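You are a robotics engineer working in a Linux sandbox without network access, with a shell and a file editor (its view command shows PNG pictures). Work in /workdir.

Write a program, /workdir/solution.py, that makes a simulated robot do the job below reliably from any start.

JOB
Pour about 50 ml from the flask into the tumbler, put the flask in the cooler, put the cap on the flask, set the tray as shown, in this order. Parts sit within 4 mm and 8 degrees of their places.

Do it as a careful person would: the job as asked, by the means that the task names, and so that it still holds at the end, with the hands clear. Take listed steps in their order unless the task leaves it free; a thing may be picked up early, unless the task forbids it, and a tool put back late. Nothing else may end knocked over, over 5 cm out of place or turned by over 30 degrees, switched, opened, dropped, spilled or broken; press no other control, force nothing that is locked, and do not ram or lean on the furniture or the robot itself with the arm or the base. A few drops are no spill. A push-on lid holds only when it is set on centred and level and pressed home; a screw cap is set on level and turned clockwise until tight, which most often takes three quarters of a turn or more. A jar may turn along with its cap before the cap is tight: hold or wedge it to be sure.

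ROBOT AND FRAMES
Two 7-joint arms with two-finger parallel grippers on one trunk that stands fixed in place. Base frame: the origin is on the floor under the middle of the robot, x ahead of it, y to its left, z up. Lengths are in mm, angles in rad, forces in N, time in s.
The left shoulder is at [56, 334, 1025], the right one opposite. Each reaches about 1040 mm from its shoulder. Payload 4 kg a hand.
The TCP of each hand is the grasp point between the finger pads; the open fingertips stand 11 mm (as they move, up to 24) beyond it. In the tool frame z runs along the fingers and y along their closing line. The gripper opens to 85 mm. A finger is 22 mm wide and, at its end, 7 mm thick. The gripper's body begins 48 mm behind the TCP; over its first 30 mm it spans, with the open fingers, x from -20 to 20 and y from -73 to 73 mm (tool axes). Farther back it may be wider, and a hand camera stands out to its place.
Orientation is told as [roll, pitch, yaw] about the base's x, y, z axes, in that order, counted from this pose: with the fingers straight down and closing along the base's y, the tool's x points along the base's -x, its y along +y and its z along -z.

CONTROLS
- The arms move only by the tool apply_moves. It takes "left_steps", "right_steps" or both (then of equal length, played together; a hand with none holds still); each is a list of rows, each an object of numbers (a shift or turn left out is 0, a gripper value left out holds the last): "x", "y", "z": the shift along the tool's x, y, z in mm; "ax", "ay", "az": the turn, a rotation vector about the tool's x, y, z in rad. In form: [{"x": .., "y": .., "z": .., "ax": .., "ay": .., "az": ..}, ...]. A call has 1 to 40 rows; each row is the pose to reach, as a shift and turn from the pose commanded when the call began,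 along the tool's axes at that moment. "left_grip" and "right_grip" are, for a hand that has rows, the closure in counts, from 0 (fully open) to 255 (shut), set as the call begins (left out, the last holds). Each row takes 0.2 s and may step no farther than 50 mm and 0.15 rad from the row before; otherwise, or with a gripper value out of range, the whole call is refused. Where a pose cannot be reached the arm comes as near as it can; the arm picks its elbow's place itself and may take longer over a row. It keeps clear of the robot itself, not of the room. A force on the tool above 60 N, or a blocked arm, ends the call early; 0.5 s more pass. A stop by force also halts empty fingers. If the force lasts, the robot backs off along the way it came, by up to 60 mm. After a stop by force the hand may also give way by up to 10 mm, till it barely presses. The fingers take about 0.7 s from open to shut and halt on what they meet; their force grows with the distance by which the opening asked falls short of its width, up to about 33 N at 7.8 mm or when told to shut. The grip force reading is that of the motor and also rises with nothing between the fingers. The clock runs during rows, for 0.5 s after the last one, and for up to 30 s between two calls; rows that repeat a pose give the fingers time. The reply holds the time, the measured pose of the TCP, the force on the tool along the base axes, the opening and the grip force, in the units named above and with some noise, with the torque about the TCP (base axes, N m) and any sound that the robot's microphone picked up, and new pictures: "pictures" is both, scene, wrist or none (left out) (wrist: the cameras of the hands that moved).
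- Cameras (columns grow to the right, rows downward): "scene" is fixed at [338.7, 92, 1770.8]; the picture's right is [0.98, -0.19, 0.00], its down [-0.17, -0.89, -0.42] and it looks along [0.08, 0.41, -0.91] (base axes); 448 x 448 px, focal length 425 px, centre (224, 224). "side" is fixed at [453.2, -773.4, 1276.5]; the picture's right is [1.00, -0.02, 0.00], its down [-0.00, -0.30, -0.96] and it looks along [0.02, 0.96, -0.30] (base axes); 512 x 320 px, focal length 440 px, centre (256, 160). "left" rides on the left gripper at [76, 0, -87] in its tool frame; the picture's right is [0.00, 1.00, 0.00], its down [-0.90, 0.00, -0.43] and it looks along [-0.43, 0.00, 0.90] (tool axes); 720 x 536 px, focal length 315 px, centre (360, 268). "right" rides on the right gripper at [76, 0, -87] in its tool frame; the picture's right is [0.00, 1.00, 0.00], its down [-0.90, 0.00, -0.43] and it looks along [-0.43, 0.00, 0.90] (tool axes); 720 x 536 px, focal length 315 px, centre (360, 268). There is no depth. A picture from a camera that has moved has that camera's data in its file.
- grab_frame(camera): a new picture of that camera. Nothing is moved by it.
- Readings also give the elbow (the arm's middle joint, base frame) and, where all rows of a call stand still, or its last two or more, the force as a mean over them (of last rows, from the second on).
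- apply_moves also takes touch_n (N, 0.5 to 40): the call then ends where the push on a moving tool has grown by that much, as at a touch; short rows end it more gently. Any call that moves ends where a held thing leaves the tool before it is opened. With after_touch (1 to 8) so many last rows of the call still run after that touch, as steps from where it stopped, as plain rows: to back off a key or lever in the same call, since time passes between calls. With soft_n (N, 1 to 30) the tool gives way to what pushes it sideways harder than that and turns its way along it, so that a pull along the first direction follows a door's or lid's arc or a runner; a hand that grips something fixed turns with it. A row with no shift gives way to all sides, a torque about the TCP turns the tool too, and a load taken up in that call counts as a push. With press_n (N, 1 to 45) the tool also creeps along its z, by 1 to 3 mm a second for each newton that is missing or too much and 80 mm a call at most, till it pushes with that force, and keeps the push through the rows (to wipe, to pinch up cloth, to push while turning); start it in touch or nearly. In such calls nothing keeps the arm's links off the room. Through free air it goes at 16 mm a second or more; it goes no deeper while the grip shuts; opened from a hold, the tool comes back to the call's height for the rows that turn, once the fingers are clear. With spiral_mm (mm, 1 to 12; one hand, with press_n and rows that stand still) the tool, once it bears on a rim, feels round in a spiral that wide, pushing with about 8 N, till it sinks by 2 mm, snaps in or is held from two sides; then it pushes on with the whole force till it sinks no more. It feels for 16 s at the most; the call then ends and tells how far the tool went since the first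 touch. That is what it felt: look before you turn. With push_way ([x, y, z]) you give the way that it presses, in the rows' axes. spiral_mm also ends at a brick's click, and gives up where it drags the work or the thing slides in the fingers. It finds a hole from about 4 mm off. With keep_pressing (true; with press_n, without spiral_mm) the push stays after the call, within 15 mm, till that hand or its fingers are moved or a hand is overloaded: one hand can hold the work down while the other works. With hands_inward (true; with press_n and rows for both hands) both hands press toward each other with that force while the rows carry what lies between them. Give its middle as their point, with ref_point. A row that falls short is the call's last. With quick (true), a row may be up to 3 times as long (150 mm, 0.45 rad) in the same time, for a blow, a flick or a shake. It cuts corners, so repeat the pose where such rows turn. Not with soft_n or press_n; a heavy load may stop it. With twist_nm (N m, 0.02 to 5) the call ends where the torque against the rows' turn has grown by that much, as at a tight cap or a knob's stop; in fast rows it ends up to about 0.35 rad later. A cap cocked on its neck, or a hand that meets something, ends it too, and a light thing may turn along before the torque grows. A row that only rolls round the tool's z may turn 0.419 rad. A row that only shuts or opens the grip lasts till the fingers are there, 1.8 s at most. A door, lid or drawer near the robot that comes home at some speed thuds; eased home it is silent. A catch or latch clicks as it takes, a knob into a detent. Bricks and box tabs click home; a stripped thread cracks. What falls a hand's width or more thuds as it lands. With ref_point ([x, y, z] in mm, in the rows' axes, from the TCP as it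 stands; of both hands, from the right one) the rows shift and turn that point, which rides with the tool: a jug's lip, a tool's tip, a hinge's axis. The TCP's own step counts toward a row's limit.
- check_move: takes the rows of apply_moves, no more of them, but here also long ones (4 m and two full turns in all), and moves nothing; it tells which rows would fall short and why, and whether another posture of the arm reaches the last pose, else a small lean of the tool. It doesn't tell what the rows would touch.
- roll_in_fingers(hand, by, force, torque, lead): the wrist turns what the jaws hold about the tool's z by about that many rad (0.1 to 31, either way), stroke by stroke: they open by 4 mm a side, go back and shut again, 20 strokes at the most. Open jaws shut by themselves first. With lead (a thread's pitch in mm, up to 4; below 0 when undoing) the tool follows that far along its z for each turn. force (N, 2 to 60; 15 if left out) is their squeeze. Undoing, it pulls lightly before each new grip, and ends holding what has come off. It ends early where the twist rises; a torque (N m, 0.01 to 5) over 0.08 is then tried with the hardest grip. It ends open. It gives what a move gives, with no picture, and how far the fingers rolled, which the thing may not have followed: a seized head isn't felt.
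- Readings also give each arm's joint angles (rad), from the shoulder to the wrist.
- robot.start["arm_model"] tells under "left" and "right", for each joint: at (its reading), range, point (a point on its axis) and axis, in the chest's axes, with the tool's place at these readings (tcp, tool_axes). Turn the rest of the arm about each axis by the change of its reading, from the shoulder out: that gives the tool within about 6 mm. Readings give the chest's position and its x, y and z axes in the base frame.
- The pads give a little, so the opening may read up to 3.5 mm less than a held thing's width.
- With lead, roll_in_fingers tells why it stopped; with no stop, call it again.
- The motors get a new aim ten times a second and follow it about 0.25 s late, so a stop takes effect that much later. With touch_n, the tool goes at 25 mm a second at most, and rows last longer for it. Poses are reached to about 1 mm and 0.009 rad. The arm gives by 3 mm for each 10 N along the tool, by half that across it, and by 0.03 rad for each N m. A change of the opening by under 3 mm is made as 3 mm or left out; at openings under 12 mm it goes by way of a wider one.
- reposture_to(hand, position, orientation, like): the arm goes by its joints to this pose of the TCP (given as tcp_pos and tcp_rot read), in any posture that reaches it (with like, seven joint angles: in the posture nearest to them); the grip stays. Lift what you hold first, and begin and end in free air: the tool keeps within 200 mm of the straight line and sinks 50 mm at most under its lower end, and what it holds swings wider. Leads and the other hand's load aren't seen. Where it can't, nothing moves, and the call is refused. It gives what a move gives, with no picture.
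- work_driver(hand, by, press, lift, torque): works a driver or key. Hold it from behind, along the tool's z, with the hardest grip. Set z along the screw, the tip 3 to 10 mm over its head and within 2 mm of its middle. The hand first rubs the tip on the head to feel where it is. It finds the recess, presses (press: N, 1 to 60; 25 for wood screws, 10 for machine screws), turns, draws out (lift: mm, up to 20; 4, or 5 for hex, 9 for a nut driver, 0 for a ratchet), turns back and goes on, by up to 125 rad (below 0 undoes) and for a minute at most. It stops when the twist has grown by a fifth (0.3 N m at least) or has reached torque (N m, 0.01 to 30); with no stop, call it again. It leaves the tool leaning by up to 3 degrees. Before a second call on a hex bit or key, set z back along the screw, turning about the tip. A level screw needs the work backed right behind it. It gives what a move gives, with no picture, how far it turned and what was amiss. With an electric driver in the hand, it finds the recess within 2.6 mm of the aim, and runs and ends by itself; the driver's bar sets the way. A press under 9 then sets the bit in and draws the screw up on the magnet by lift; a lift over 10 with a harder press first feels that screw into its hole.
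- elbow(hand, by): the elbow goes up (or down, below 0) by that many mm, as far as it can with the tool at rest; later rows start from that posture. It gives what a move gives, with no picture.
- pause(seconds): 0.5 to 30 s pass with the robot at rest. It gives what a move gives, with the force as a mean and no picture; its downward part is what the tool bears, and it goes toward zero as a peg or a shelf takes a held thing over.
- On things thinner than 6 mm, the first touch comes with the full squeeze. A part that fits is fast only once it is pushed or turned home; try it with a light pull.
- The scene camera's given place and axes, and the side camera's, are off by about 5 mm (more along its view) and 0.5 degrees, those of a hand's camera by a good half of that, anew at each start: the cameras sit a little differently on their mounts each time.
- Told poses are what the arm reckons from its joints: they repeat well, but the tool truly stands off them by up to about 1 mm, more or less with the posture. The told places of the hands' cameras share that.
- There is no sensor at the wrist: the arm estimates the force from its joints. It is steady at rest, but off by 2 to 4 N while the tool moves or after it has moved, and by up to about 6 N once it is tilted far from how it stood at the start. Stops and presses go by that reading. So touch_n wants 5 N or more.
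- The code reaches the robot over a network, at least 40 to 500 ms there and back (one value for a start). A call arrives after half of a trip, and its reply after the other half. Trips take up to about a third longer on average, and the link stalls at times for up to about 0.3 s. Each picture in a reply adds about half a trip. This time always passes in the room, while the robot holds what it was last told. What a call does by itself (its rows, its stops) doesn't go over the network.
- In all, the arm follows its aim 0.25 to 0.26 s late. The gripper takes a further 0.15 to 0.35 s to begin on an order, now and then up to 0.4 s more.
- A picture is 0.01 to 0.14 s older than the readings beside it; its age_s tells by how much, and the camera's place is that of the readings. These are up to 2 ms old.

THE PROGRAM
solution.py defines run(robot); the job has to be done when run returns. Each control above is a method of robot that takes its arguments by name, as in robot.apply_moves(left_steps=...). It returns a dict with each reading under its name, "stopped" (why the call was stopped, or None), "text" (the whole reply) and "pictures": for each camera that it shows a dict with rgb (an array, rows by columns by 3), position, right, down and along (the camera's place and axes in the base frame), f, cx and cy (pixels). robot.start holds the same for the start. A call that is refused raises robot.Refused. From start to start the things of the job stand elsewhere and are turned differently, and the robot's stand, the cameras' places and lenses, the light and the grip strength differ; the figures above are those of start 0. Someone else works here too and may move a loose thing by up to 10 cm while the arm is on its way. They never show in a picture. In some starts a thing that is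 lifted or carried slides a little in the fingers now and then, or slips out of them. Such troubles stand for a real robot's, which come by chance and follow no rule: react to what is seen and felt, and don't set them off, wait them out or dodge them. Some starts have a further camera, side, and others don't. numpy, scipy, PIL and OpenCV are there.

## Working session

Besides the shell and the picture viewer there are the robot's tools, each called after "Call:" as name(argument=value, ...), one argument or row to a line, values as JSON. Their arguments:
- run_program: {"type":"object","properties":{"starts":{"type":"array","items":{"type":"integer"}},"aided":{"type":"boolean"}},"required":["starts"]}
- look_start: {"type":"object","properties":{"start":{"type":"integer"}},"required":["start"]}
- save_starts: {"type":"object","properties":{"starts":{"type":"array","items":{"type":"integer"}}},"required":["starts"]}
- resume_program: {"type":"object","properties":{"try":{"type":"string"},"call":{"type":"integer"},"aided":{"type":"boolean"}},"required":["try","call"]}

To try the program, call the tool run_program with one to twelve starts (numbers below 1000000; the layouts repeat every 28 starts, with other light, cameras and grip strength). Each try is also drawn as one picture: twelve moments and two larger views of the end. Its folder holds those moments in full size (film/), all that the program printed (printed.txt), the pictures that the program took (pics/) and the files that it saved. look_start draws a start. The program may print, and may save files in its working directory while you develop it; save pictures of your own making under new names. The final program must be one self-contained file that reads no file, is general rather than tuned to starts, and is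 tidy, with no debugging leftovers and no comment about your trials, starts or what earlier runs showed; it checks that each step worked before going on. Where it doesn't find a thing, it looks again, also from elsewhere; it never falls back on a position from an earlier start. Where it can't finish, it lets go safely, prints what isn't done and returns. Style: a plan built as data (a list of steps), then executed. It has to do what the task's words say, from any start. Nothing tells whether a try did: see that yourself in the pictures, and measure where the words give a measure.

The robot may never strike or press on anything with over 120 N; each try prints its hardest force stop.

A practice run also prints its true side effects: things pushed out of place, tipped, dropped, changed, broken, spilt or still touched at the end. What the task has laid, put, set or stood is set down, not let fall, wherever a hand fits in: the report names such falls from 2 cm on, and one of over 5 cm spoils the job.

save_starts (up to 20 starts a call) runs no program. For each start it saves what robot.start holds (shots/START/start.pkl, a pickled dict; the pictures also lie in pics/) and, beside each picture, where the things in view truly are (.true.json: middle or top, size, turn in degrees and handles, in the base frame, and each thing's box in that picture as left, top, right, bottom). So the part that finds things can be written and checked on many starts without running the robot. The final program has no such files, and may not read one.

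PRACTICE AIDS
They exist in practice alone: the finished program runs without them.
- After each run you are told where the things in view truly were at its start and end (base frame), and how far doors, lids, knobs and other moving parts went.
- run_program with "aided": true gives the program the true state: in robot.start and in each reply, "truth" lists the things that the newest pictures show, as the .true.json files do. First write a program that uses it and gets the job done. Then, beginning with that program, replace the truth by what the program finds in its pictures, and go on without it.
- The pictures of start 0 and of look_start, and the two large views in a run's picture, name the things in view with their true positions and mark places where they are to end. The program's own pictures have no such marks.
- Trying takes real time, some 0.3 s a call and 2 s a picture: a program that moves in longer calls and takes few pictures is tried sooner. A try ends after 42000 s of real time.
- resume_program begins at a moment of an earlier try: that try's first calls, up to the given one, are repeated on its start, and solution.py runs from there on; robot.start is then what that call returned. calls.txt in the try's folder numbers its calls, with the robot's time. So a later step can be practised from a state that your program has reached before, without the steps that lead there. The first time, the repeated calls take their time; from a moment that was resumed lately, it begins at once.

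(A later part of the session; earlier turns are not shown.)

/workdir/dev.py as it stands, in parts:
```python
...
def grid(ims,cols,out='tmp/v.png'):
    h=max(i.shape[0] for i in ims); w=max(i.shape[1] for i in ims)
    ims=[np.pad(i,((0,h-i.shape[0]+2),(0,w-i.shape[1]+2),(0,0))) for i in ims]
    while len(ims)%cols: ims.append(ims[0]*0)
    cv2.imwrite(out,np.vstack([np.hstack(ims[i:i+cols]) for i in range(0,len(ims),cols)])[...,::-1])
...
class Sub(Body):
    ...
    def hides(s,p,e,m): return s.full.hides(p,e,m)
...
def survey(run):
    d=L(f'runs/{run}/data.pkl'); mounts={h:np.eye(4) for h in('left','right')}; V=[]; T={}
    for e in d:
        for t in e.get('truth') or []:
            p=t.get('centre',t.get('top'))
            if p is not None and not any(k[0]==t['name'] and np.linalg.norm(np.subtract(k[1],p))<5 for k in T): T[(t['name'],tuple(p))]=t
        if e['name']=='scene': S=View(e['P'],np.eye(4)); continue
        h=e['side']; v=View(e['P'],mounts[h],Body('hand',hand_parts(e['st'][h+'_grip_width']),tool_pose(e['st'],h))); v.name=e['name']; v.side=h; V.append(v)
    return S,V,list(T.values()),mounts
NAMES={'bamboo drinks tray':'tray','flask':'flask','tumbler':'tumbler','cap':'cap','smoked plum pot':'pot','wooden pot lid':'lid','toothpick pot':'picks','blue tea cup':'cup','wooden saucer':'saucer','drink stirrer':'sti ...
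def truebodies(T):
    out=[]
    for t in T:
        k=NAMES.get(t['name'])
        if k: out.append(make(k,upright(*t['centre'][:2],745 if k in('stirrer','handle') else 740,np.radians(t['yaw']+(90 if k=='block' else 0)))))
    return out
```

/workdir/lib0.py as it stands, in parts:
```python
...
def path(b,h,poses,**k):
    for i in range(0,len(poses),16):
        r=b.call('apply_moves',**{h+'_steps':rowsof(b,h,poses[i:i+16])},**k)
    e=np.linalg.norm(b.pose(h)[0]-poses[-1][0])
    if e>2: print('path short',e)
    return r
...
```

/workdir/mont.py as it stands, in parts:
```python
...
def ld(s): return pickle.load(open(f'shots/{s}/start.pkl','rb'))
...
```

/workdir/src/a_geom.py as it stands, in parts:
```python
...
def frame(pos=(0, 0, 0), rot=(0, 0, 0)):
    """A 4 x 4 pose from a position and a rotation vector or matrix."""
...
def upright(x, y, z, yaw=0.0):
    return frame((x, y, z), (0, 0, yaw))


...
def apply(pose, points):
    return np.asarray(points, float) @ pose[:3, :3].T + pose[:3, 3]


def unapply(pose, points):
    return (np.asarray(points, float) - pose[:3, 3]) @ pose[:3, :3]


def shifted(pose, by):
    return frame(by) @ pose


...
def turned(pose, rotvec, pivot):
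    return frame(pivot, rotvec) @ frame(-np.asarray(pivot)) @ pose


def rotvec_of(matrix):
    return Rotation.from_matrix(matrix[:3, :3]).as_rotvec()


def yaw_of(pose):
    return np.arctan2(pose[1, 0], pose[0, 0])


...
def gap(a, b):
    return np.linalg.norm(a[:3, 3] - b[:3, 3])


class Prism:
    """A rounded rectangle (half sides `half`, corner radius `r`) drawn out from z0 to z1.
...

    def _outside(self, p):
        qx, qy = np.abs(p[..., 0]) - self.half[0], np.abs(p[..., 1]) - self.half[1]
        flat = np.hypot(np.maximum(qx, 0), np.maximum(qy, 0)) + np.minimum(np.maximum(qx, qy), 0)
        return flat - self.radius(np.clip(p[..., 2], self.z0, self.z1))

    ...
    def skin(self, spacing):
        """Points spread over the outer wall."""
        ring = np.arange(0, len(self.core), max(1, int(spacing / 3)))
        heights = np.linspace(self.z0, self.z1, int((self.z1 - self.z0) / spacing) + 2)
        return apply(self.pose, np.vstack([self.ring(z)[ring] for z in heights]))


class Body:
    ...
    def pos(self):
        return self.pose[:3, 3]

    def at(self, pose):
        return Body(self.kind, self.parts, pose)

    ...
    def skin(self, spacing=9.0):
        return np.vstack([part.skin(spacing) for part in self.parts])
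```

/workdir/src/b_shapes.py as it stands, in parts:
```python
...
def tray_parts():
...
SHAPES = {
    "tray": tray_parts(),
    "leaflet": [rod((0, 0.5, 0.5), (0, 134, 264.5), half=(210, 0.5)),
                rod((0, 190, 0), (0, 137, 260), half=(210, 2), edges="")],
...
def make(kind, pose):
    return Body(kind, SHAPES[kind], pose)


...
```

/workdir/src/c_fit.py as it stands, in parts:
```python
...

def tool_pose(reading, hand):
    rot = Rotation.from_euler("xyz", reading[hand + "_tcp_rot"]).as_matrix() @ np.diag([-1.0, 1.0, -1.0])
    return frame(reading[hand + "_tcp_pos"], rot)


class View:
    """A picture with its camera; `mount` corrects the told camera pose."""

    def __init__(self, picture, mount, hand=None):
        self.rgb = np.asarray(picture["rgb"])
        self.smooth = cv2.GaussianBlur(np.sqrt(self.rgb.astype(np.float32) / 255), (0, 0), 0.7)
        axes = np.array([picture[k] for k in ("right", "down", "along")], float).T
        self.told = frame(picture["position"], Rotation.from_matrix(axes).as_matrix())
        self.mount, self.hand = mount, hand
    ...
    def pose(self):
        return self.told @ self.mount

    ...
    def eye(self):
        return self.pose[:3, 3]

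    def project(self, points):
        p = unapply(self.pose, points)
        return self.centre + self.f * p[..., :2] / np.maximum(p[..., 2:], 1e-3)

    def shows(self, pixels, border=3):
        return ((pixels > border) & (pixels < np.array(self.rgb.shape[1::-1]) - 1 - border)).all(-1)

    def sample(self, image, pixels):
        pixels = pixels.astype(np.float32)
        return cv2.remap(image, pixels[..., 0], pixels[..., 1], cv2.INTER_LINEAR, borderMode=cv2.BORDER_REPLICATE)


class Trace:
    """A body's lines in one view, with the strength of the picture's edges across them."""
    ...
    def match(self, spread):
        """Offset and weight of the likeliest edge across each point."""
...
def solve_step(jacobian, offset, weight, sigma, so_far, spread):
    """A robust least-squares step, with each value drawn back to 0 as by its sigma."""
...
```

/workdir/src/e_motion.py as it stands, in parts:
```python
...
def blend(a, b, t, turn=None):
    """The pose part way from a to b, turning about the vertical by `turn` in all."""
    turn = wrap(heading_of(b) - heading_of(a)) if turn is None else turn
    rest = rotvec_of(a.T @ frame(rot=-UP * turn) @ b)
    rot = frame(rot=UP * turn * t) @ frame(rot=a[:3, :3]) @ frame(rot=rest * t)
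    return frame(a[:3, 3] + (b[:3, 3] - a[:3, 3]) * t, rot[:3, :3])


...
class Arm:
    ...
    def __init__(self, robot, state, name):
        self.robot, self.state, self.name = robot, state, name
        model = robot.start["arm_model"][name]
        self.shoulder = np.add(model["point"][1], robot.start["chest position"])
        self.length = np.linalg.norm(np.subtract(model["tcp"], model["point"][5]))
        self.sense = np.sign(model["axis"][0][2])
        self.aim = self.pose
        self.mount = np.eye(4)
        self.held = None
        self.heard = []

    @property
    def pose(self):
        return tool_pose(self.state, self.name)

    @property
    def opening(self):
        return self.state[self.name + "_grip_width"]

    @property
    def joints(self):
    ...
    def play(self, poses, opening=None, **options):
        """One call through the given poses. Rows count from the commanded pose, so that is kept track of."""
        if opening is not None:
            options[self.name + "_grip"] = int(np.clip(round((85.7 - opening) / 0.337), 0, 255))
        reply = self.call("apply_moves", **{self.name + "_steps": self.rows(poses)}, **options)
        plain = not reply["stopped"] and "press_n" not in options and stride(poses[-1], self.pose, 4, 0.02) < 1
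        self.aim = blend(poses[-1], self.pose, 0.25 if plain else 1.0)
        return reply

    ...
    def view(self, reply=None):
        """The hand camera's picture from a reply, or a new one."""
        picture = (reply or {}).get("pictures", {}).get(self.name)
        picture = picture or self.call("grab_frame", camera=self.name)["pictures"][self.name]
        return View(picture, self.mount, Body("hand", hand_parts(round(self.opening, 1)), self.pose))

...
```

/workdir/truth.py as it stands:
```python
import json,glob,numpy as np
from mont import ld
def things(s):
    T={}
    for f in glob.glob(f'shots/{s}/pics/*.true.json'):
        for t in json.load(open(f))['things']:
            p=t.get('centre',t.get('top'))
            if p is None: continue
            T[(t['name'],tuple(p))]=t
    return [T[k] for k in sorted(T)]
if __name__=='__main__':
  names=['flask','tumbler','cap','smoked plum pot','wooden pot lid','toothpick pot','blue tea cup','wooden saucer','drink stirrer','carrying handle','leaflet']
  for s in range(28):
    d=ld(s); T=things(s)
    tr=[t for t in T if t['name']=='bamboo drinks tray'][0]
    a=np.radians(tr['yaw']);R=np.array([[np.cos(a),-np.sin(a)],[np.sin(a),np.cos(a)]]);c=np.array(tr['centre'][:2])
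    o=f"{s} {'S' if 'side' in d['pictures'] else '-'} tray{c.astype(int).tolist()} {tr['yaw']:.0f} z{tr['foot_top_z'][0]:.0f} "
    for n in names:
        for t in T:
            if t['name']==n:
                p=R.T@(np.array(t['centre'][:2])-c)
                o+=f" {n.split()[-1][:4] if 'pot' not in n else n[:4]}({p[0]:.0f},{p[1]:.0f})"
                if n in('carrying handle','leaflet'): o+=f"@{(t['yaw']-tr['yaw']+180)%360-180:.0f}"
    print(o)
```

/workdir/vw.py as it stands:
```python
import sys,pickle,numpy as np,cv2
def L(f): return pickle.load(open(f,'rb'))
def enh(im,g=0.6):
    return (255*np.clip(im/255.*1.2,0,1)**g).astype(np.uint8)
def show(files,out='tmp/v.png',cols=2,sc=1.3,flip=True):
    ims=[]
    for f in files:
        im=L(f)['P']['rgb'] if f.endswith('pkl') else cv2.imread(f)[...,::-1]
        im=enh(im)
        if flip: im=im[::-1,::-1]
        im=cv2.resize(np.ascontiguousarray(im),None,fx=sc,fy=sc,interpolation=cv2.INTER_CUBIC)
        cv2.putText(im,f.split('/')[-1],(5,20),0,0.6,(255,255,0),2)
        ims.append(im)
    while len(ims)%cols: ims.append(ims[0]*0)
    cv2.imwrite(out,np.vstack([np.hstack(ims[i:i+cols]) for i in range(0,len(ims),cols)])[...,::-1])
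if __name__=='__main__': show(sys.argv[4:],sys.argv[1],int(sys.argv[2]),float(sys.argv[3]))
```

View /workdir/tmp/v.png

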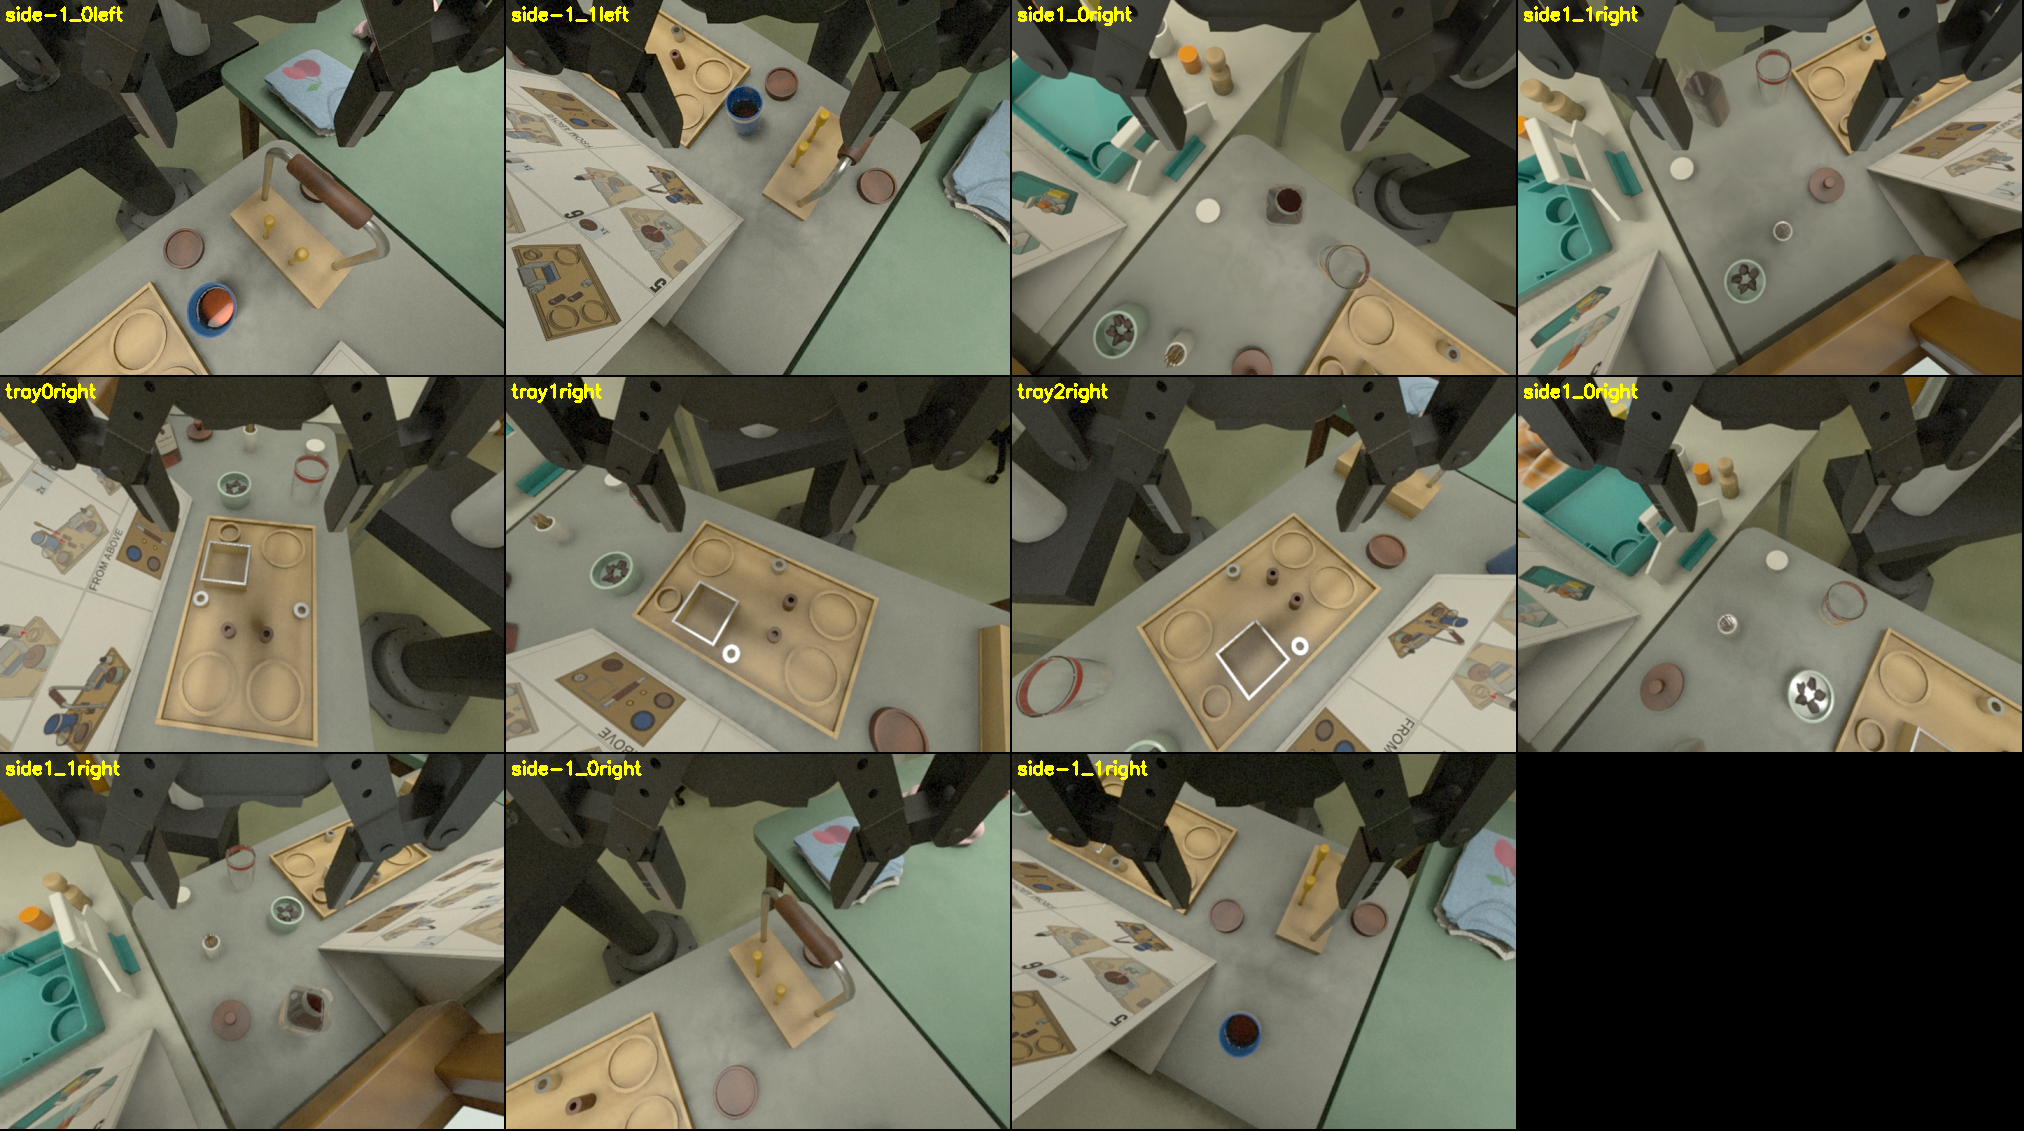

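```bash
cd /workdir && cat >> src/c_fit.py <<'E'


def support(traces):
    """The share of the traced points that have an edge close by."""
    found = 0.0
    for trace in traces:
        offset, weight = trace.match(1.5)
        found += (weight * np.exp(-0.5 * (offset / 0.9) ** 2)).sum()
    return found / (sum(map(len, traces)) + 8)


def fit(body, views, sigma, others=(), axes=np.eye(3), pivot=None, reach=4.0):
    """Move a body onto the edges in the views; gives it and its support.

    sigma tells how far it may shift along and turn about the axes (through the pivot).
    """
    pivot = body.pos if pivot is None else pivot
    sigma, total = np.array(sigma, float), np.zeros(6)
    free = sigma > 0
    basis = np.kron(np.eye(2), axes)[:, free]
    start = body.pose
    scales = [view.f / np.linalg.norm(view.eye - body.pos) for view in views]
    for spread in (None, 2.0, 1.5, 1.0, 1.0, 0.8):
        traces = [Trace(view, body, others, 1.5 * reach * scale if spread is None else 4)
                  for view, scale in zip(views, scales)]
        traces = [trace for trace in traces if len(trace) > 3]
        if not traces:
            return body, 0.0
        jacobians = [trace.jacobian(pivot + axes @ total[:3]) @ basis for trace in traces]
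        if spread is None:
            total[free] = best_guess(traces, jacobians, sigma[free], reach)
        else:
            offset, weight = np.hstack([trace.match(spread) for trace in traces])
            total[free] += solve_step(np.vstack(jacobians), offset, weight, sigma[free], total[free], spread)[0]
        body = body.at(shifted(turned(start, axes @ total[3:], pivot), axes @ total[:3]))
    return body, support([Trace(trace.view, body, others, 3) for trace in traces])


def best_guess(traces, jacobians, sigma, reach):
    """The step, out of a cloud of steps, that puts the lines on the strongest edges."""
    lever = np.sqrt((np.vstack(jacobians) ** 2).mean(0)) / np.mean([trace.scale.mean() for trace in traces])
    span = np.minimum(2 * sigma, reach / np.maximum(1.5 * lever, 1e-6))
    steps = CLOUD[:, :len(sigma)] * span
    merit = -0.01 * ((steps / sigma) ** 2).sum(1) * sum(map(len, traces))
    for trace, jacobian in zip(traces, jacobians):
        s = np.clip(trace.strength / 0.03, 0, 1)
        s = cv2.GaussianBlur(s.astype(np.float32), (0, 1), 1.5)
        every = max(1, len(trace) // 150)
        index = np.clip(np.rint((steps @ jacobian[::every].T - trace.offsets[0]) / trace.STEP), 0, s.shape[1] - 1)
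        merit += every * s[np.arange(0, len(s), every), index.astype(int)].sum(1)
    return steps[merit.argmax()]


def calibrate(tray, views):
    """Fit the tray and the mounts of the cameras together; gives the tray and its support."""
    mounts = list({id(view.mount): view.mount for view in views}.values())
    sigma = np.r_[4, 4, 0.01, 0.001, 0.001, 0.03, [3, 3, 3, 0.006, 0.006, 0.006] * len(mounts),
                  [0.3, 0.3, 0.3, 0.0005, 0.0005, 0.0005] * len(views)]
    total = np.zeros(len(sigma))
    for spread in (7, 6, 5, 4, 3, 2, 1.5, 1, 1):
        jacobians, matches = [], []
        for i, view in enumerate(views):
            trace = Trace(view, tray, (), 2 * spread)
            jacobian = np.zeros((len(trace), len(sigma) // 6, 6))
            own = 1 + [mount is view.mount for mount in mounts].index(True)
            jacobian[:, 0] = trace.jacobian(tray.pos)
            jacobian[:, own] = -trace.jacobian(view.eye) @ np.kron(np.eye(2), view.pose[:3, :3])
            jacobian[:, 1 + len(mounts) + i] = jacobian[:, own]
            jacobians.append(jacobian.reshape(-1, len(sigma)))
            matches.append(trace.match(spread))
        step = solve_step(np.vstack(jacobians), *np.hstack(matches), sigma, total, spread)[0]
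        total += step
        steps = step.reshape(-1, 2, 3)
        tray = tray.at(shifted(turned(tray.pose, steps[0, 1], tray.pos), steps[0, 0]))
        for pose, change in zip(mounts + [view.told for view in views], steps[1:]):
            pose[:] = pose @ frame(*change)
    return tray, support([Trace(view, tray, (), 3) for view in views])
E
python3 - <<'E'
s=open('/workdir/src/c_fit.py').read()
s=s.replace("def tool_pose(","CLOUD = np.vstack([np.zeros(6), np.random.default_rng(0).uniform(-1, 1, (1500, 6))])\n\n\ndef tool_pose(",1)
open('/workdir/src/c_fit.py','w').write(s)
E
cat > c1.py <<'E'
from dev import *
import time
RUNS=sorted(os.path.basename(os.path.dirname(f)) for f in glob.glob('runs/*/data.pkl'))
out={}
for r in RUNS:
    S,V,T,m=survey(r); B=truebodies(T); tr=[b for b in B if b.kind=='tray'][0]
    t0=time.time(); tray,sc=calibrate(tr.at(tr.pose@upright(2,-2,0,.01)),V)
    print(r,'%.2f'%sc,'%.1fs'%(time.time()-t0),unapply(tr.pose,tray.pos),[np.r_[x[:3,3],rotvec_of(x)*57.3].round(1).tolist() for x in m.values() if x[0,3]])
    out[r]=(m,tray.pose,[v.told for v in V])
pickle.dump(out,open('tmp/cal.pkl','wb'))
E
python3 c1.py
```

```text
007_start0 0.94 0.7s [-0.68  0.69  0.  ] [[-1.8, -4.0, 4.9, 0.1, -0.4, -0.2]]
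007_start1 0.86 0.7s [-1.24  1.14  0.  ] [[-0.2, 0.1, -5.6, -0.2, -0.2, -0.1]]
007_start3 0.89 1.1s [-0.22  1.06 -0.  ] [[-0.2, -1.6, 0.2, -0.1, -0.1, 0.4], [-1.8, 1.8, 1.7, 0.2, -0.2, -0.2]]
007_start5 0.94 1.2s [ 0.28 -0.53 -0.  ] [[0.5, 3.6, -1.0, -0.2, 0.0, -0.5], [-0.8, -2.5, 1.6, 0.1, 0.2, 0.1]]
009_start0 0.95 0.7s [-0.46  0.11  0.  ] [[-1.6, -3.6, 5.1, 0.1, -0.3, -0.2]]
009_start1 0.88 0.7s [-0.95  1.1  -0.  ] [[0.1, 0.6, -5.6, -0.1, -0.1, -0.2]]
009_start14 0.92 1.1s [-1.63 -0.01  0.  ] [[1.4, -0.6, 3.5, 0.4, 0.1, 0.2], [-0.3, -0.1, 1.7, 0.2, -0.1, -0.1]]
009_start3 0.92 1.0s [-0.48  0.41  0.  ] [[-0.1, -1.2, 0.7, -0.1, -0.1, 0.4], [-1.8, 2.3, 1.5, 0.2, -0.2, -0.2]]
```

```bash
cd /workdir && ls src tmp/cal.pkl && tail -5 src/c_fit.py && python3 - <<'E'
from dev import *
cal=L('tmp/cal.pkl')
ims=[]
for r in ('009_start0','009_start14','009_start1','007_start5'):
    S,V,T,m=survey(r); mm,tp,told=cal[r]
    for h in m: m[h][:]=mm[h]
    for v,t in zip(V,told): v.told=t
    X,Y=np.meshgrid(np.arange(-620,700,1.4),np.arange(420,-260,-1.4)); P=apply(tp,np.dstack([X,Y,0*X]))
    st=[]
    for v in V:
        px=v.project(P); ok=v.shows(px)&(px[...,1]<400); im=v.sample(enh(v.rgb),px).astype(np.float32); im[~ok]=np.nan; st.append(im)
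    im=np.nan_to_num(np.nanmedian(st,0)).astype(np.uint8)
    for x in range(-600,701,100): cv2.putText(im,str(x),(int((x+620)/1.4),12),0,.35,(255,255,0),1); im[:6,int((x+620)/1.4)-1]=255
    for y in range(-200,401,100): cv2.putText(im,str(y),(0,int((420-y)/1.4)),0,.35,(255,255,0),1); im[int((420-y)/1.4),:8]=255
    ims.append(im)
    print(r,[(t['name'],unapply(tp,t['centre']).round().tolist(),t['size'],round(t['yaw']-np.degrees(yaw_of(tp)))) for t in T if t['name'] not in NAMES and 'centre' in t])
grid(ims,2)
E
```

```text
tmp/cal.pkl

src:
a_geom.py
b_shapes.py
c_fit.py
e_motion.py
        steps = step.reshape(-1, 2, 3)
        tray = tray.at(shifted(turned(tray.pose, steps[0, 1], tray.pos), steps[0, 0]))
        for pose, change in zip(mounts + [view.told for view in views], steps[1:]):
            pose[:] = pose @ frame(*change)
    return tray, support([Trace(view, tray, (), 3) for view in views])
009_start0 [('leaflet', [-10.0, 207.0, 133.0], [420.0, 193.0, 265.0], 2), ('handle divider', [500.0, -56.0, 69.0], [14.0, 170.0, 128.0], 2), ('slotted stand', [500.0, -56.0, 12.0], [44.0, 80.0, 25.0], 2), ('folded blue t-shirt', [-575.0, -223.0, 30.0], [180.0, 199.0, 20.0], 3)]
009_start14 [('handle divider', [487.0, -74.0, 70.0], [14.0, 170.0, 128.0], -1), ('folded blue t-shirt', [-596.0, -179.0, 29.0], [180.0, 199.0, 20.0], 0), ('scrubbing brush', [510.0, -219.0, 40.0], [37.0, 37.0, 78.0], -1), ('leaflet', [-78.0, 222.0, 133.0], [420.0, 193.0, 265.0], -1), ('slotted stand', [487.0, -74.0, 13.0], [44.0, 80.0, 25.0], -1)]
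009_start1 [('leaflet', [-22.0, 225.0, 133.0], [420.0, 193.0, 265.0], 0), ('handle divider', [486.0, -34.0, 69.0], [14.0, 170.0, 128.0], 2), ('slotted stand', [486.0, -34.0, 12.0], [44.0, 80.0, 25.0], 2), ('folded blue t-shirt', [-590.0, -196.0, 29.0], [180.0, 199.0, 20.0], 3)]
007_start5 [('leaflet', [-0.0, 216.0, 133.0], [420.0, 193.0, 265.0], -4), ('handle divider', [500.0, -60.0, 69.0], [14.0, 170.0, 128.0], 0), ('scrubbing brush', [525.0, -205.0, 39.0], [37.0, 37.0, 78.0], 0), ('folded blue t-shirt', [-581.0, -184.0, 30.0], [180.0, 199.0, 20.0], 1), ('folded white t-shirt', [-587.0, -178.0, 10.0], [180.0, 199.0, 20.0], -1), ('slotted stand', [500.0, -60.0, 12.0], [44.0, 80.0, 25.0], 0)]<stdin>:12: RuntimeWarning: All-NaN slice encountered
```

View /workdir/tmp/v.png

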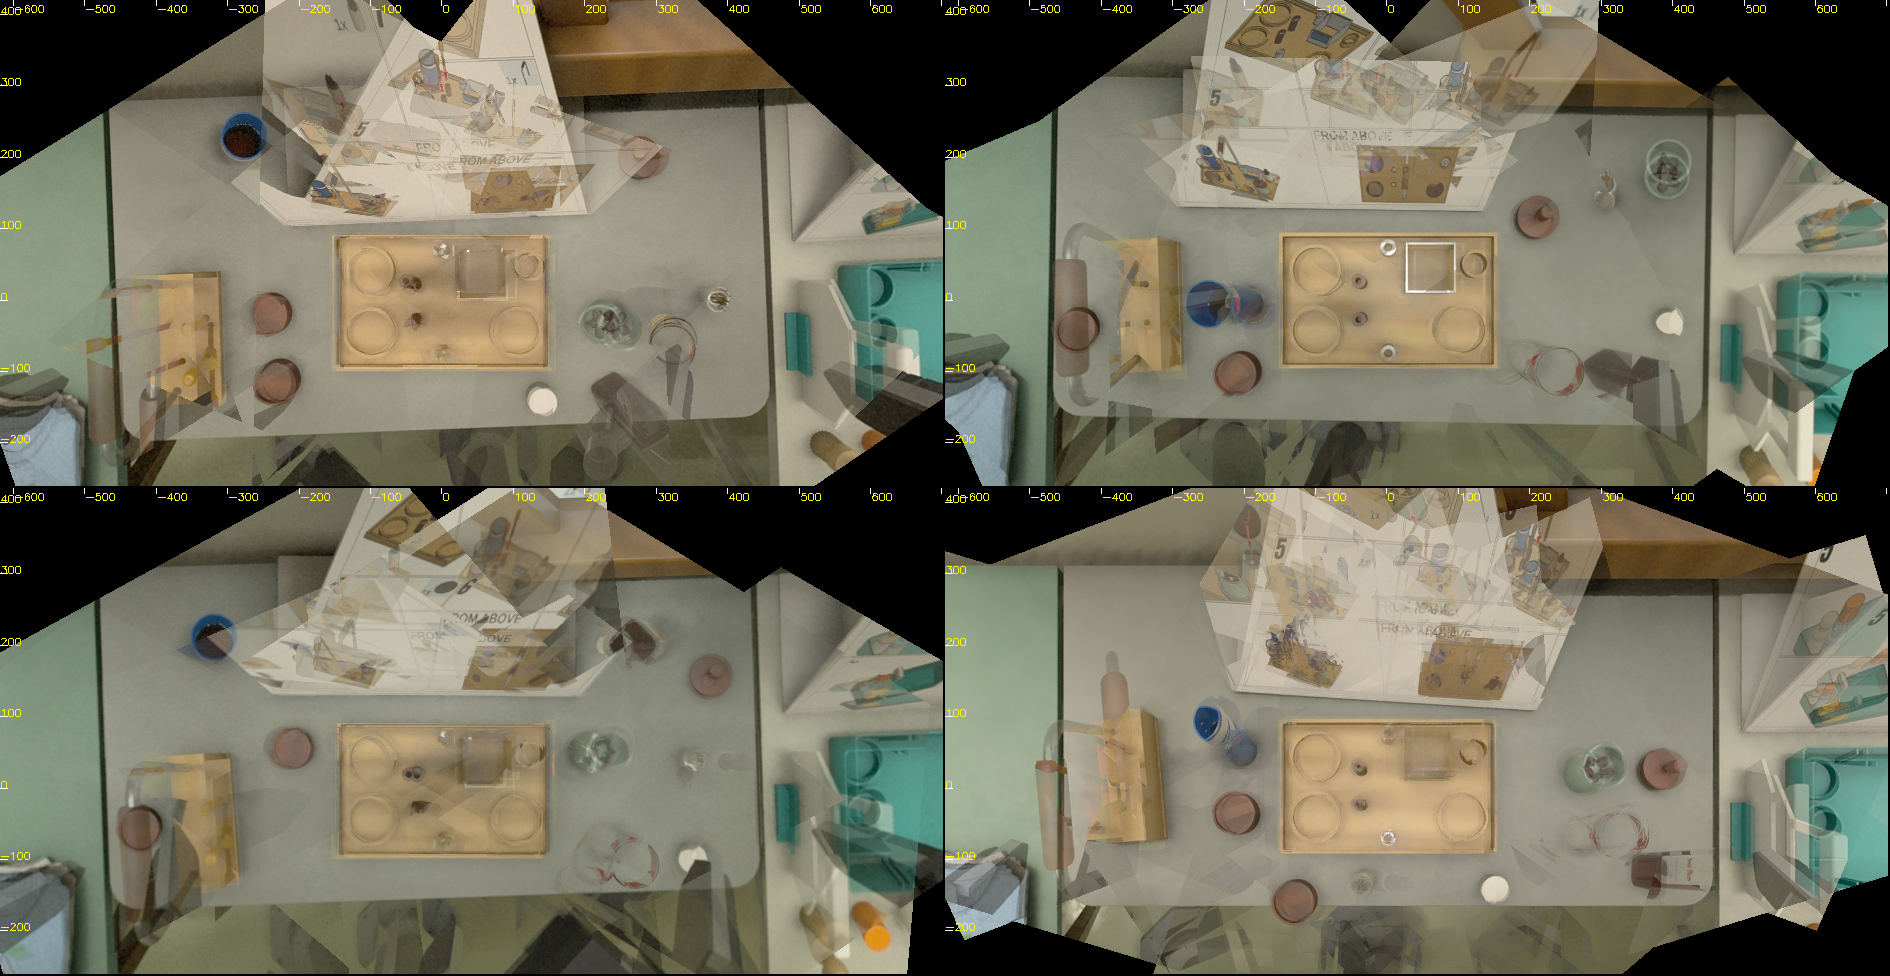

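```bash
cd /workdir && cat >> dev.py <<'E'
def calibrated(r):
    S,V,T,m=survey(r); mm,tp,told=L('tmp/cal.pkl')[r]
    for h in m: m[h][:]=mm[h]
    for v,t in zip(V,told): v.told=t
    B=[b for b in truebodies(T) if b.kind!='tray']+[make('tray',tp)]
    for t in T:
        if t['name']=='leaflet' and abs(unapply(tp,t['centre'])[0])<300: B.append(make('leaflet',upright(*t['centre'][:2],740,np.radians(t['yaw']))@upright(0,-96,0))); break
    return S,V,B,make('tray',tp)
RUNS=sorted(os.path.basename(os.path.dirname(f)) for f in glob.glob('/workdir/runs/*/data.pkl'))
E
cat > c2.py <<'E'
from dev import *
def ring(r,z,n=16): a=np.arange(n)*2*np.pi/n; return np.c_[r*np.cos(a),r*np.sin(a),np.full(n,z)]
SW={'saucer':np.vstack([ring(20,12),ring(10,12)]),'lid':ring(22,11.4),'cup':np.vstack([ring(25.5,66),ring(24,50)]),'tumbler':ring(26.5,61,32),'pot':ring(27,35),'picks':ring(12.3,38),'cap':ring(12,16.5),'flask':np.vstack([ring(12,25),ring(12,45)]),'block':ring(30,32),'tray':ring(80,8),'stirrer':ring(2,100),'handle':np.c_[np.zeros(9),np.linspace(-35,35,9),np.full(9,165)]}
C={k:[] for k in list(SW)+['table']}
for r in RUNS:
    S,V,B,tray=calibrated(r); W={}
    g=np.stack(np.meshgrid(np.arange(-420,421,20),np.arange(-140,101,20),[0]),-1).reshape(-1,3); g=apply(tray.pose,g[(np.abs(g[:,0])>160)|(np.abs(g[:,1])>105)])
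    for v in V:
        v.log=2*np.log(v.smooth+.02); px=v.project(g); ok=v.shows(px)&~v.hand.hides(g,v.eye,3)
        v.tab=v.sample(v.log,px[ok][None])[0]; W.setdefault(v.side,[]).append(np.median(v.tab,0))
    if r.startswith('009'): print(r,{h:(np.median(w,0).round(2).tolist(),np.ptp(w,axis=0).round(2).tolist()) for h,w in W.items()})
    for v in V:
        w=np.median(W[v.side],0); C['table'].append(v.tab-w)
        for b in B:
            if b.kind not in SW: continue
            p=apply(b.pose,SW[b.kind]); px=v.project(p); ok=v.shows(px)
            for o in B+[v.hand]:
                if o is not b: ok&=~o.hides(p,v.eye,3)
            if ok.any(): C[b.kind].append(v.sample(v.log,px[ok][None])[0]-w)
for k,c in C.items():
    c=np.vstack(c); f=np.c_[c.mean(1),c[:,0]-c[:,1],c[:,1]-c[:,2]]
    print('%-8s'%k,len(f),*[n+str(np.percentile(f[:,i],[5,25,50,75,95])) for i,n in enumerate(('L','RG','GB'))])
E
python3 c2.py
```

```text
009_start0 {'left': ([-1.0099999904632568, -1.0499999523162842, -1.25], [0.28999999165534973, 0.28999999165534973, 0.25])}
009_start1 {'right': ([-1.1200000047683716, -1.100000023841858, -1.2899999618530273], [0.25999999046325684, 0.23000000417232513, 0.25])}
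009_start14 {'left': ([-1.0700000524520874, -1.1100000143051147, -1.3300000429153442], [0.20000000298023224, 0.1899999976158142, 0.20000000298023224]), 'right': ([-1.1299999952316284, -1.1399999856948853, -1.350000023841858], [0.10000000149011612, 0.10000000149011612, 0.12999999523162842])}
009_start3 {'left': ([-1.1699999570846558, -1.2000000476837158, -1.350000023841858], [0.23999999463558197, 0.30000001192092896, 0.30000001192092896]), 'right': ([-1.059999942779541, -1.0199999809265137, -1.1100000143051147], [0.1899999976158142, 0.23000000417232513, 0.23999999463558197])}
saucer   2295 L[-0.74 -0.58 -0.45 -0.31 -0.04] RG[0.19 0.28 0.35 0.4  0.46] GB[-0.05  0.02  0.08  0.13  0.2 ]
lid      351 L[-0.8  -0.6  -0.47 -0.36 -0.19] RG[0.22 0.28 0.33 0.38 0.46] GB[-0.02  0.02  0.06  0.11  0.2 ]
cup      591 L[-2.01 -1.38 -0.74 -0.37 -0.1 ] RG[-1.67 -1.08 -0.47 -0.17  0.02] GB[-1.   -0.81 -0.61 -0.38 -0.06]
tumbler  1100 L[-1.16 -0.9  -0.66 -0.41 -0.1 ] RG[0.02 0.14 0.36 0.75 1.15] GB[-0.02  0.03  0.09  0.18  0.36]
pot      524 L[0.07 0.25 0.39 0.5  0.68] RG[-0.15 -0.12 -0.11 -0.09 -0.05] GB[-0.07 -0.02  0.01  0.02  0.05]
picks    512 L[-0.7   0.1   0.34  0.53  0.72] RG[0.01 0.03 0.04 0.06 0.22] GB[-0.08 -0.05 -0.02  0.01  0.36]
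cap      480 L[0.47 0.64 0.68 0.72 0.78] RG[0.03 0.03 0.04 0.05 0.06] GB[-0.07 -0.05 -0.03 -0.01  0.01]
flask    665 L[-2.15 -1.14 -0.95 -0.67 -0.03] RG[0.02 0.07 0.13 0.26 0.8 ] GB[-0.05  0.01  0.05  0.1   0.23]
block    206 L[-0.28 -0.05  0.06  0.18  0.32] RG[0.17 0.22 0.24 0.26 0.28] GB[0.21 0.26 0.34 0.39 0.44]
tray     791 L[-0.35 -0.02  0.19  0.31  0.52] RG[0.04 0.19 0.23 0.25 0.27] GB[-0.07  0.21  0.26  0.33  0.42]
stirrer  544 L[-1.07 -0.48 -0.03  0.32  0.59] RG[0.2  0.26 0.3  0.34 0.39] GB[0.28 0.52 0.83 1.52 2.53]
handle   101 L[-1.27 -0.74 -0.36 -0.24 -0.08] RG[0.21 0.3  0.37 0.45 0.54] GB[-0.03  0.03  0.09  0.19  0.35]
table    12206 L[-0.82 -0.18  0.    0.1   0.23] RG[-0.06 -0.01  0.    0.02  0.32] GB[-0.06 -0.03 -0.01  0.01  0.4 ]
```

```bash
cd /workdir && python3 - <<'E'
s=open('src/c_fit.py').read()
old=s[s.index("class View:"):s.index("    @property\n    def pose(self):")]
new='''class Camera:
    """What is learnt about a camera: the error of its mount, and the table's colour in its pictures."""

    def __init__(self):
        self.mount, self.grey = np.eye(4), None


class View:
    """A picture with its camera's place, and the hand that stands in it."""

    def __init__(self, picture, camera, hand=None):
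        self.rgb = np.asarray(picture["rgb"])
        self.smooth = cv2.GaussianBlur(np.sqrt(self.rgb.astype(np.float32) / 255), (0, 0), 0.7)
        axes = np.array([picture[k] for k in ("right", "down", "along")], float).T
        self.told = frame(picture["position"], Rotation.from_matrix(axes).as_matrix())
        self.camera, self.hand = camera, hand
        self.f, self.centre = picture["f"], np.array([picture["cx"], picture["cy"]]) - 0.5

    @functools.cached_property
    def tones(self):
        """Lightness, red less green and green less blue, all as logarithms."""
        r, g, b = np.moveaxis(2 * np.log(self.smooth + 0.02), -1, 0)
        return np.dstack([(r + g + b) / 3, r - g, g - b])

'''
s=s.replace(old,new).replace("self.told @ self.mount","self.told @ self.camera.mount")
s=s.replace("mounts = list({id(view.mount): view.mount for view in views}.values())","cameras = list(dict.fromkeys(view.camera for view in views))")
s=s.replace("[3, 3, 3, 0.006, 0.006, 0.006] * len(mounts)","[3, 3, 3, 0.006, 0.006, 0.006] * len(cameras)")
s=s.replace("own = 1 + [mount is view.mount for mount in mounts].index(True)","own = 1 + cameras.index(view.camera)")
s=s.replace("1 + len(mounts) + i","1 + len(cameras) + i").replace("zip(mounts + [view.told","zip([camera.mount for camera in cameras] + [view.told")
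s=s.replace('''    def sample(self, image, pixels):''','''    def uncovered(self, bodies):
        """1 for the pixels that neither the hand nor these bodies cover."""
        mask = np.ones(self.rgb.shape[:2], np.uint8)
        for body in list(bodies) + ([self.hand] if self.hand else []):
            for part in body.parts:
                points = apply(body.pose, part.skin(20.0))
                pixels = self.project(points[unapply(self.pose, points)[:, 2] > 15])
                if len(pixels) > 2 and not part.clear:
                    cv2.fillConvexPoly(mask, cv2.convexHull(pixels.astype(np.int32)), 0)
        return np.pad(cv2.erode(mask, np.ones((5, 5)))[1:-1, 1:-1], 1).astype(np.float32)

    def sample(self, image, pixels):''')
open('src/c_fit.py','w').write(s)
s=open('src/e_motion.py').read()
s=s.replace("self.mount = np.eye(4)","self.camera = Camera()").replace("View(picture, self.mount,","View(picture, self.camera,")
s=s.replace("self.aim = blend(poses[-1], self.pose, 0.25 if plain else 1.0)","self.aim = blend(poses[-1], self.pose, min(0.8, 0.2 + gap(self.aim, poses[-1]) / 300) if plain else 1.0)")
open('src/e_motion.py','w').write(s)
s=open('src/b_shapes.py').read()
s=s.replace('''    "tray": tray_parts(),''','''    "tray": tray_parts(),
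    "table": [Prism(-20, 0, 30, half=(430, 195), edges="t")],''')
open('src/b_shapes.py','w').write(s)
s=open('dev.py').read()
s=s.replace("mounts={h:np.eye(4) for h in('left','right')}; V=[]","mounts={h:Camera() for h in('left','right')}; V=[]").replace("View(e['P'],np.eye(4))","View(e['P'],Camera())").replace("m[h][:]=mm[h]","m[h].mount[:]=mm[h]")
open('dev.py','w').write(s)
E
cat > src/d_find.py <<'E'


# ---------------------------------------------------------------- finding things by their colours

CELL = 2.0
# The range of each tone, counted from the table's.
COLOURS = {"grey": ((-0.55, 0.28), (-0.05, 0.05), (-0.07, 0.06)),
           "white": ((0.3, 2.0), (-0.04, 0.1), (-0.12, 0.08)),
           "bamboo": ((-0.5, 0.8), (0.13, 0.33), (0.16, 0.48)),
           "brown": ((-1.1, 0.1), (0.17, 0.58), (-0.06, 0.22)),
           "red": ((-1.5, -0.15), (0.22, 3.0), (-0.06, 0.45)),
           "wine": ((-4.0, -0.55), (0.05, 3.0), (-0.05, 0.3)),
           "blue": ((-4.0, 0.3), (-4.0, 0.05), (-3.0, -0.22)),
           "mint": ((-0.2, 0.9), (-0.22, -0.06), (-0.1, 0.08)),
           "yellow": ((-1.3, 0.8), (0.12, 0.5), (0.5, 5.0))}
SOFTNESS = np.array([0.15, 0.04, 0.05], np.float32)


def patch(inner, outer, half=(0, 0), at=(0, 0)):
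    """Level points that lie between two distances from a point or from a rectangle's rim."""
    step = 1.0 if max(half) < 50 else CELL
    x, y = np.meshgrid(*(np.arange(-h - max(outer, 0), h + max(outer, 0) + 0.1, step) for h in half))
    distance = Prism(0, 1, half=half).outside(np.dstack([x, y, 0 * x]))
    return np.dstack([x, y])[(distance >= inner) & (distance <= outer)] + at


# What tells each kind: (colour, weight, height, where).
SIGNS = {
    "tray": [("bamboo", 1, 12, patch(-90, -3, (145, 90))), ("bamboo", -1, 12, patch(6, 26, (145, 90)))],
    "table": [("grey", 1, 0, patch(-30, -4, (460, 225))), ("grey", -1, 0, patch(2, 12, (460, 225)))],
    "leaflet": [("white", 0.5, 8, patch(-9, 0, (208, 4), (0, 6))), ("white", -0.5, 0, patch(-9, 0, (208, 4), (0, -8))),
                ("white", 0.5, 60, np.vstack([patch(-9, 0, (4, 20), (x, 30)) for x in (-204, 204)])),
                ("white", -0.5, 60, np.vstack([patch(-9, 0, (4, 20), (x, 30)) for x in (-218, 218)]))],
    "block": [("bamboo", 1, 32, patch(-40, -2, (38, 85))), ("bamboo", -0.7, 32, patch(12, 22, (38, 85))),
              ("brown", 0.5, 170, patch(-9, 0, (6, 38), (-18, 0)))],
    "saucer": [("brown", 1, 14, patch(0, 27)), ("brown", -1, 14, patch(33, 38))],
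    "lid": [("brown", 1, 11, patch(0, 27)), ("brown", -1, 11, patch(33, 38))],
    "cup": [("blue", 1, 60, patch(23, 26)), ("blue", -0.7, 68, patch(30, 35))],
    "tumbler": [("red", 1.6, 61, patch(26, 27)), ("red", -1, 61, patch(32, 36))],
    "pot": [("mint", 1.2, 35, patch(26, 28)), ("mint", -0.7, 36, patch(32, 36))],
    "picks": [("white", 1.4, 38, patch(11.5, 13)), ("white", -0.7, 39, patch(17, 21)), ("white", -0.7, 50, patch(0, 6))],
    "cap": [("white", 1, 16, patch(0, 17)), ("white", -1, 16, patch(22, 27))],
    "flask": [("wine", 0.6, 15, patch(0, 17)), ("wine", 0.6, 45, patch(0, 17)), ("wine", -0.8, 30, patch(42, 48))],
    "stirrer": [("yellow", 1.2, 100, patch(0, 4.5)), ("yellow", -1, 100, patch(9, 13))],
}


def learn_grey(views, spots=None):
    """Take the table's colour from these spots on it, or else from the brighter pixels."""
    for camera in {view.camera for view in views}:
        tones = []
        for view in (view for view in views if view.camera is camera):
            free = view.uncovered(())
            if spots is None:
                low, high = np.percentile(view.tones[..., 0], (60, 85))
                tones.append(view.tones[(view.tones[..., 0] > low) & (view.tones[..., 0] < high) & (free > 0)])
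            else:
                pixels = view.project(spots)[None]
                tones.append(view.sample(view.tones, pixels)[view.sample(free, pixels) > 0.9])
        camera.grey = np.median(np.vstack(tones), axis=0)


def likeness(view, colour):
    low, high = np.array(COLOURS[colour], np.float32).T + view.camera.grey
    return np.clip(0.5 + np.minimum(view.tones - low, high - view.tones) / SOFTNESS, 0, 1).prod(-1)


def search(kind, views, middle, half, yaws=(0.0,), covers=(), count=1):
    """The best (merit, body) by colour, within `half` of the pose `middle` and turned from it by one of the yaws."""
    rim = int(max(np.linalg.norm(sign[3], axis=1).max() for sign in SIGNS[kind]) / CELL) + 2
    x, y = np.meshgrid(*(np.arange(-int(h / CELL) - rim, int(h / CELL) + rim + 1) * CELL for h in half))
    free = [view.uncovered(covers) for view in views]
    alike = {colour: [likeness(view, colour) * mask for view, mask in zip(views, free)]
             for colour in {sign[0] for sign in SIGNS[kind]}}
    layers = {}
    for colour, height in {(sign[0], sign[2]) for sign in SIGNS[kind]}:
        pixels = [view.project(apply(middle, np.dstack([x, y, 0 * x + height]))) for view in views]
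        layers[colour, height] = [sum(view.sample(image, where) for view, image, where in zip(views, images, pixels))
                                  for images in (alike[colour], free)]
    merit = np.zeros((len(yaws), *x.shape), np.float32)
    for i, yaw in enumerate(yaws):
        for colour, weight, height, points in SIGNS[kind]:
            cells = np.rint(points @ upright(0, 0, 0, yaw)[:2, :2].T / CELL).astype(int) + rim
            kernel = np.zeros((2 * rim + 1,) * 2, np.float32)
            np.add.at(kernel, (cells[:, 1], cells[:, 0]), 1 / len(cells))
            hits, seen = (cv2.filter2D(layer, -1, kernel) for layer in layers[colour, height])
            merit[i] += weight * hits / (seen + 0.2)
    inner = np.s_[rim:-rim, rim:-rim]
    best, turn, x, y = merit.max(0)[inner], merit.argmax(0)[inner], x[inner], y[inner]
    out = []
    for _ in range(count):
        at = np.unravel_index(best.argmax(), best.shape)
        out.append((float(best[at]), make(kind, middle @ upright(x[at], y[at], 0, yaws[turn[at]]))))
        best[np.hypot(x - x[at], y - y[at]) < rim * CELL * 0.7] = -9
    return out
E
sed -i 's/_outside(/outside(/g' src/a_geom.py
cat > c3.py <<'E'
from dev import *
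import time
from mont import ld
from truth import things
def test(S,T,n):
    learn_grey([S]); t0=time.time()
    R=search('tray',[S],upright(520,0,740),(330,700),np.arange(36)*np.pi/36,count=2); m,b=R[0]
    tr=[t for t in T if t['name']=='bamboo drinks tray'][0]
    print(n,'%.2f %.2f'%(m,R[1][0]),(b.pos[:2]-tr['centre'][:2]).round(),round((np.degrees(yaw_of(b.pose))-tr['yaw']+90)%180-90),'%.0fs'%(time.time()-t0),end=' | ')
for s in range(28): test(View(ld(s)['pictures']['scene'],Camera()),things(s),s)
for r in RUNS: S,V,T,m=survey(r); test(S,T,r)
E
python3 c3.py
```

```text
0 0.72 0.25 [ 9. -4.] -3 3s | 1 0.45 0.29 [-2. -6.] 2 2s | 2 0.53 0.21 [-9.  9.] -1 2s | 3 0.65 0.25 [-3.  2.] 1 2s | 4 0.68 0.28 [-13.   2.] 0 3s | 5 0.71 0.29 [ 6. -7.] 0 2s | 6 0.70 0.22 [-10.  11.] 0 3s | 7 0.51 0.32 [ 1. -1.] 0 3s | 8 0.75 0.27 [7. 8.] 0 3s | 9 0.63 0.33 [-11.  -5.] 2 2s | 10 0.73 0.24 [4. 1.] 0 3s | 11 0.64 0.26 [ 2. -2.] -1 3s | 12 0.74 0.32 [ 8. -3.] -1 3s | 13 0.62 0.27 [13.  4.] -2 2s | 14 0.72 0.24 [-1.  6.] -1 3s | 15 0.73 0.27 [-3.  7.] 0 2s | 16 0.73 0.24 [-2.  9.] 1 3s | 17 0.71 0.28 [ 2. -3.] 0 3s | 18 0.73 0.36 [ 8. -4.] -2 3s | 19 0.55 0.29 [ 4. -7.] -2 3s | 20 0.62 0.32 [7. 0.] 0 3s | 21 0.64 0.32 [ 0. -6.] -2 3s | 22 0.69 0.24 [ 6. -3.] -2 3s | 23 0.68 0.25 [ 1. -6.] -1 3s | 24 0.58 0.28 [6. 6.] 1 3s | 25 0.63 0.25 [0. 2.] -2 3s | 26 0.71 0.24 [-7. -1.] 1 2s | 27 0.71 0.28 [6. 1.] 0 2s | 007_start0 0.71 0.25 [ 9. -4.] -3 2s | 007_start1 0.43 0.23 [-2. -8.] 2 2s | 007_start3 0.65 0.25 [-1.  2.] 1 2s | 007_start5 0.71 0.29 [ 6. -9.] 0 2s | 009_start0 0.71 0.25 [ 9. -4.] -3 2s | 009_start1 0.21 0.21 [158. 194.] 2 2s | 009_start14 0.72 0.24 [-1.  6.] -1 2s | 009_start3 0.64 0.25 [-3.  2.] 1 3s | 
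```

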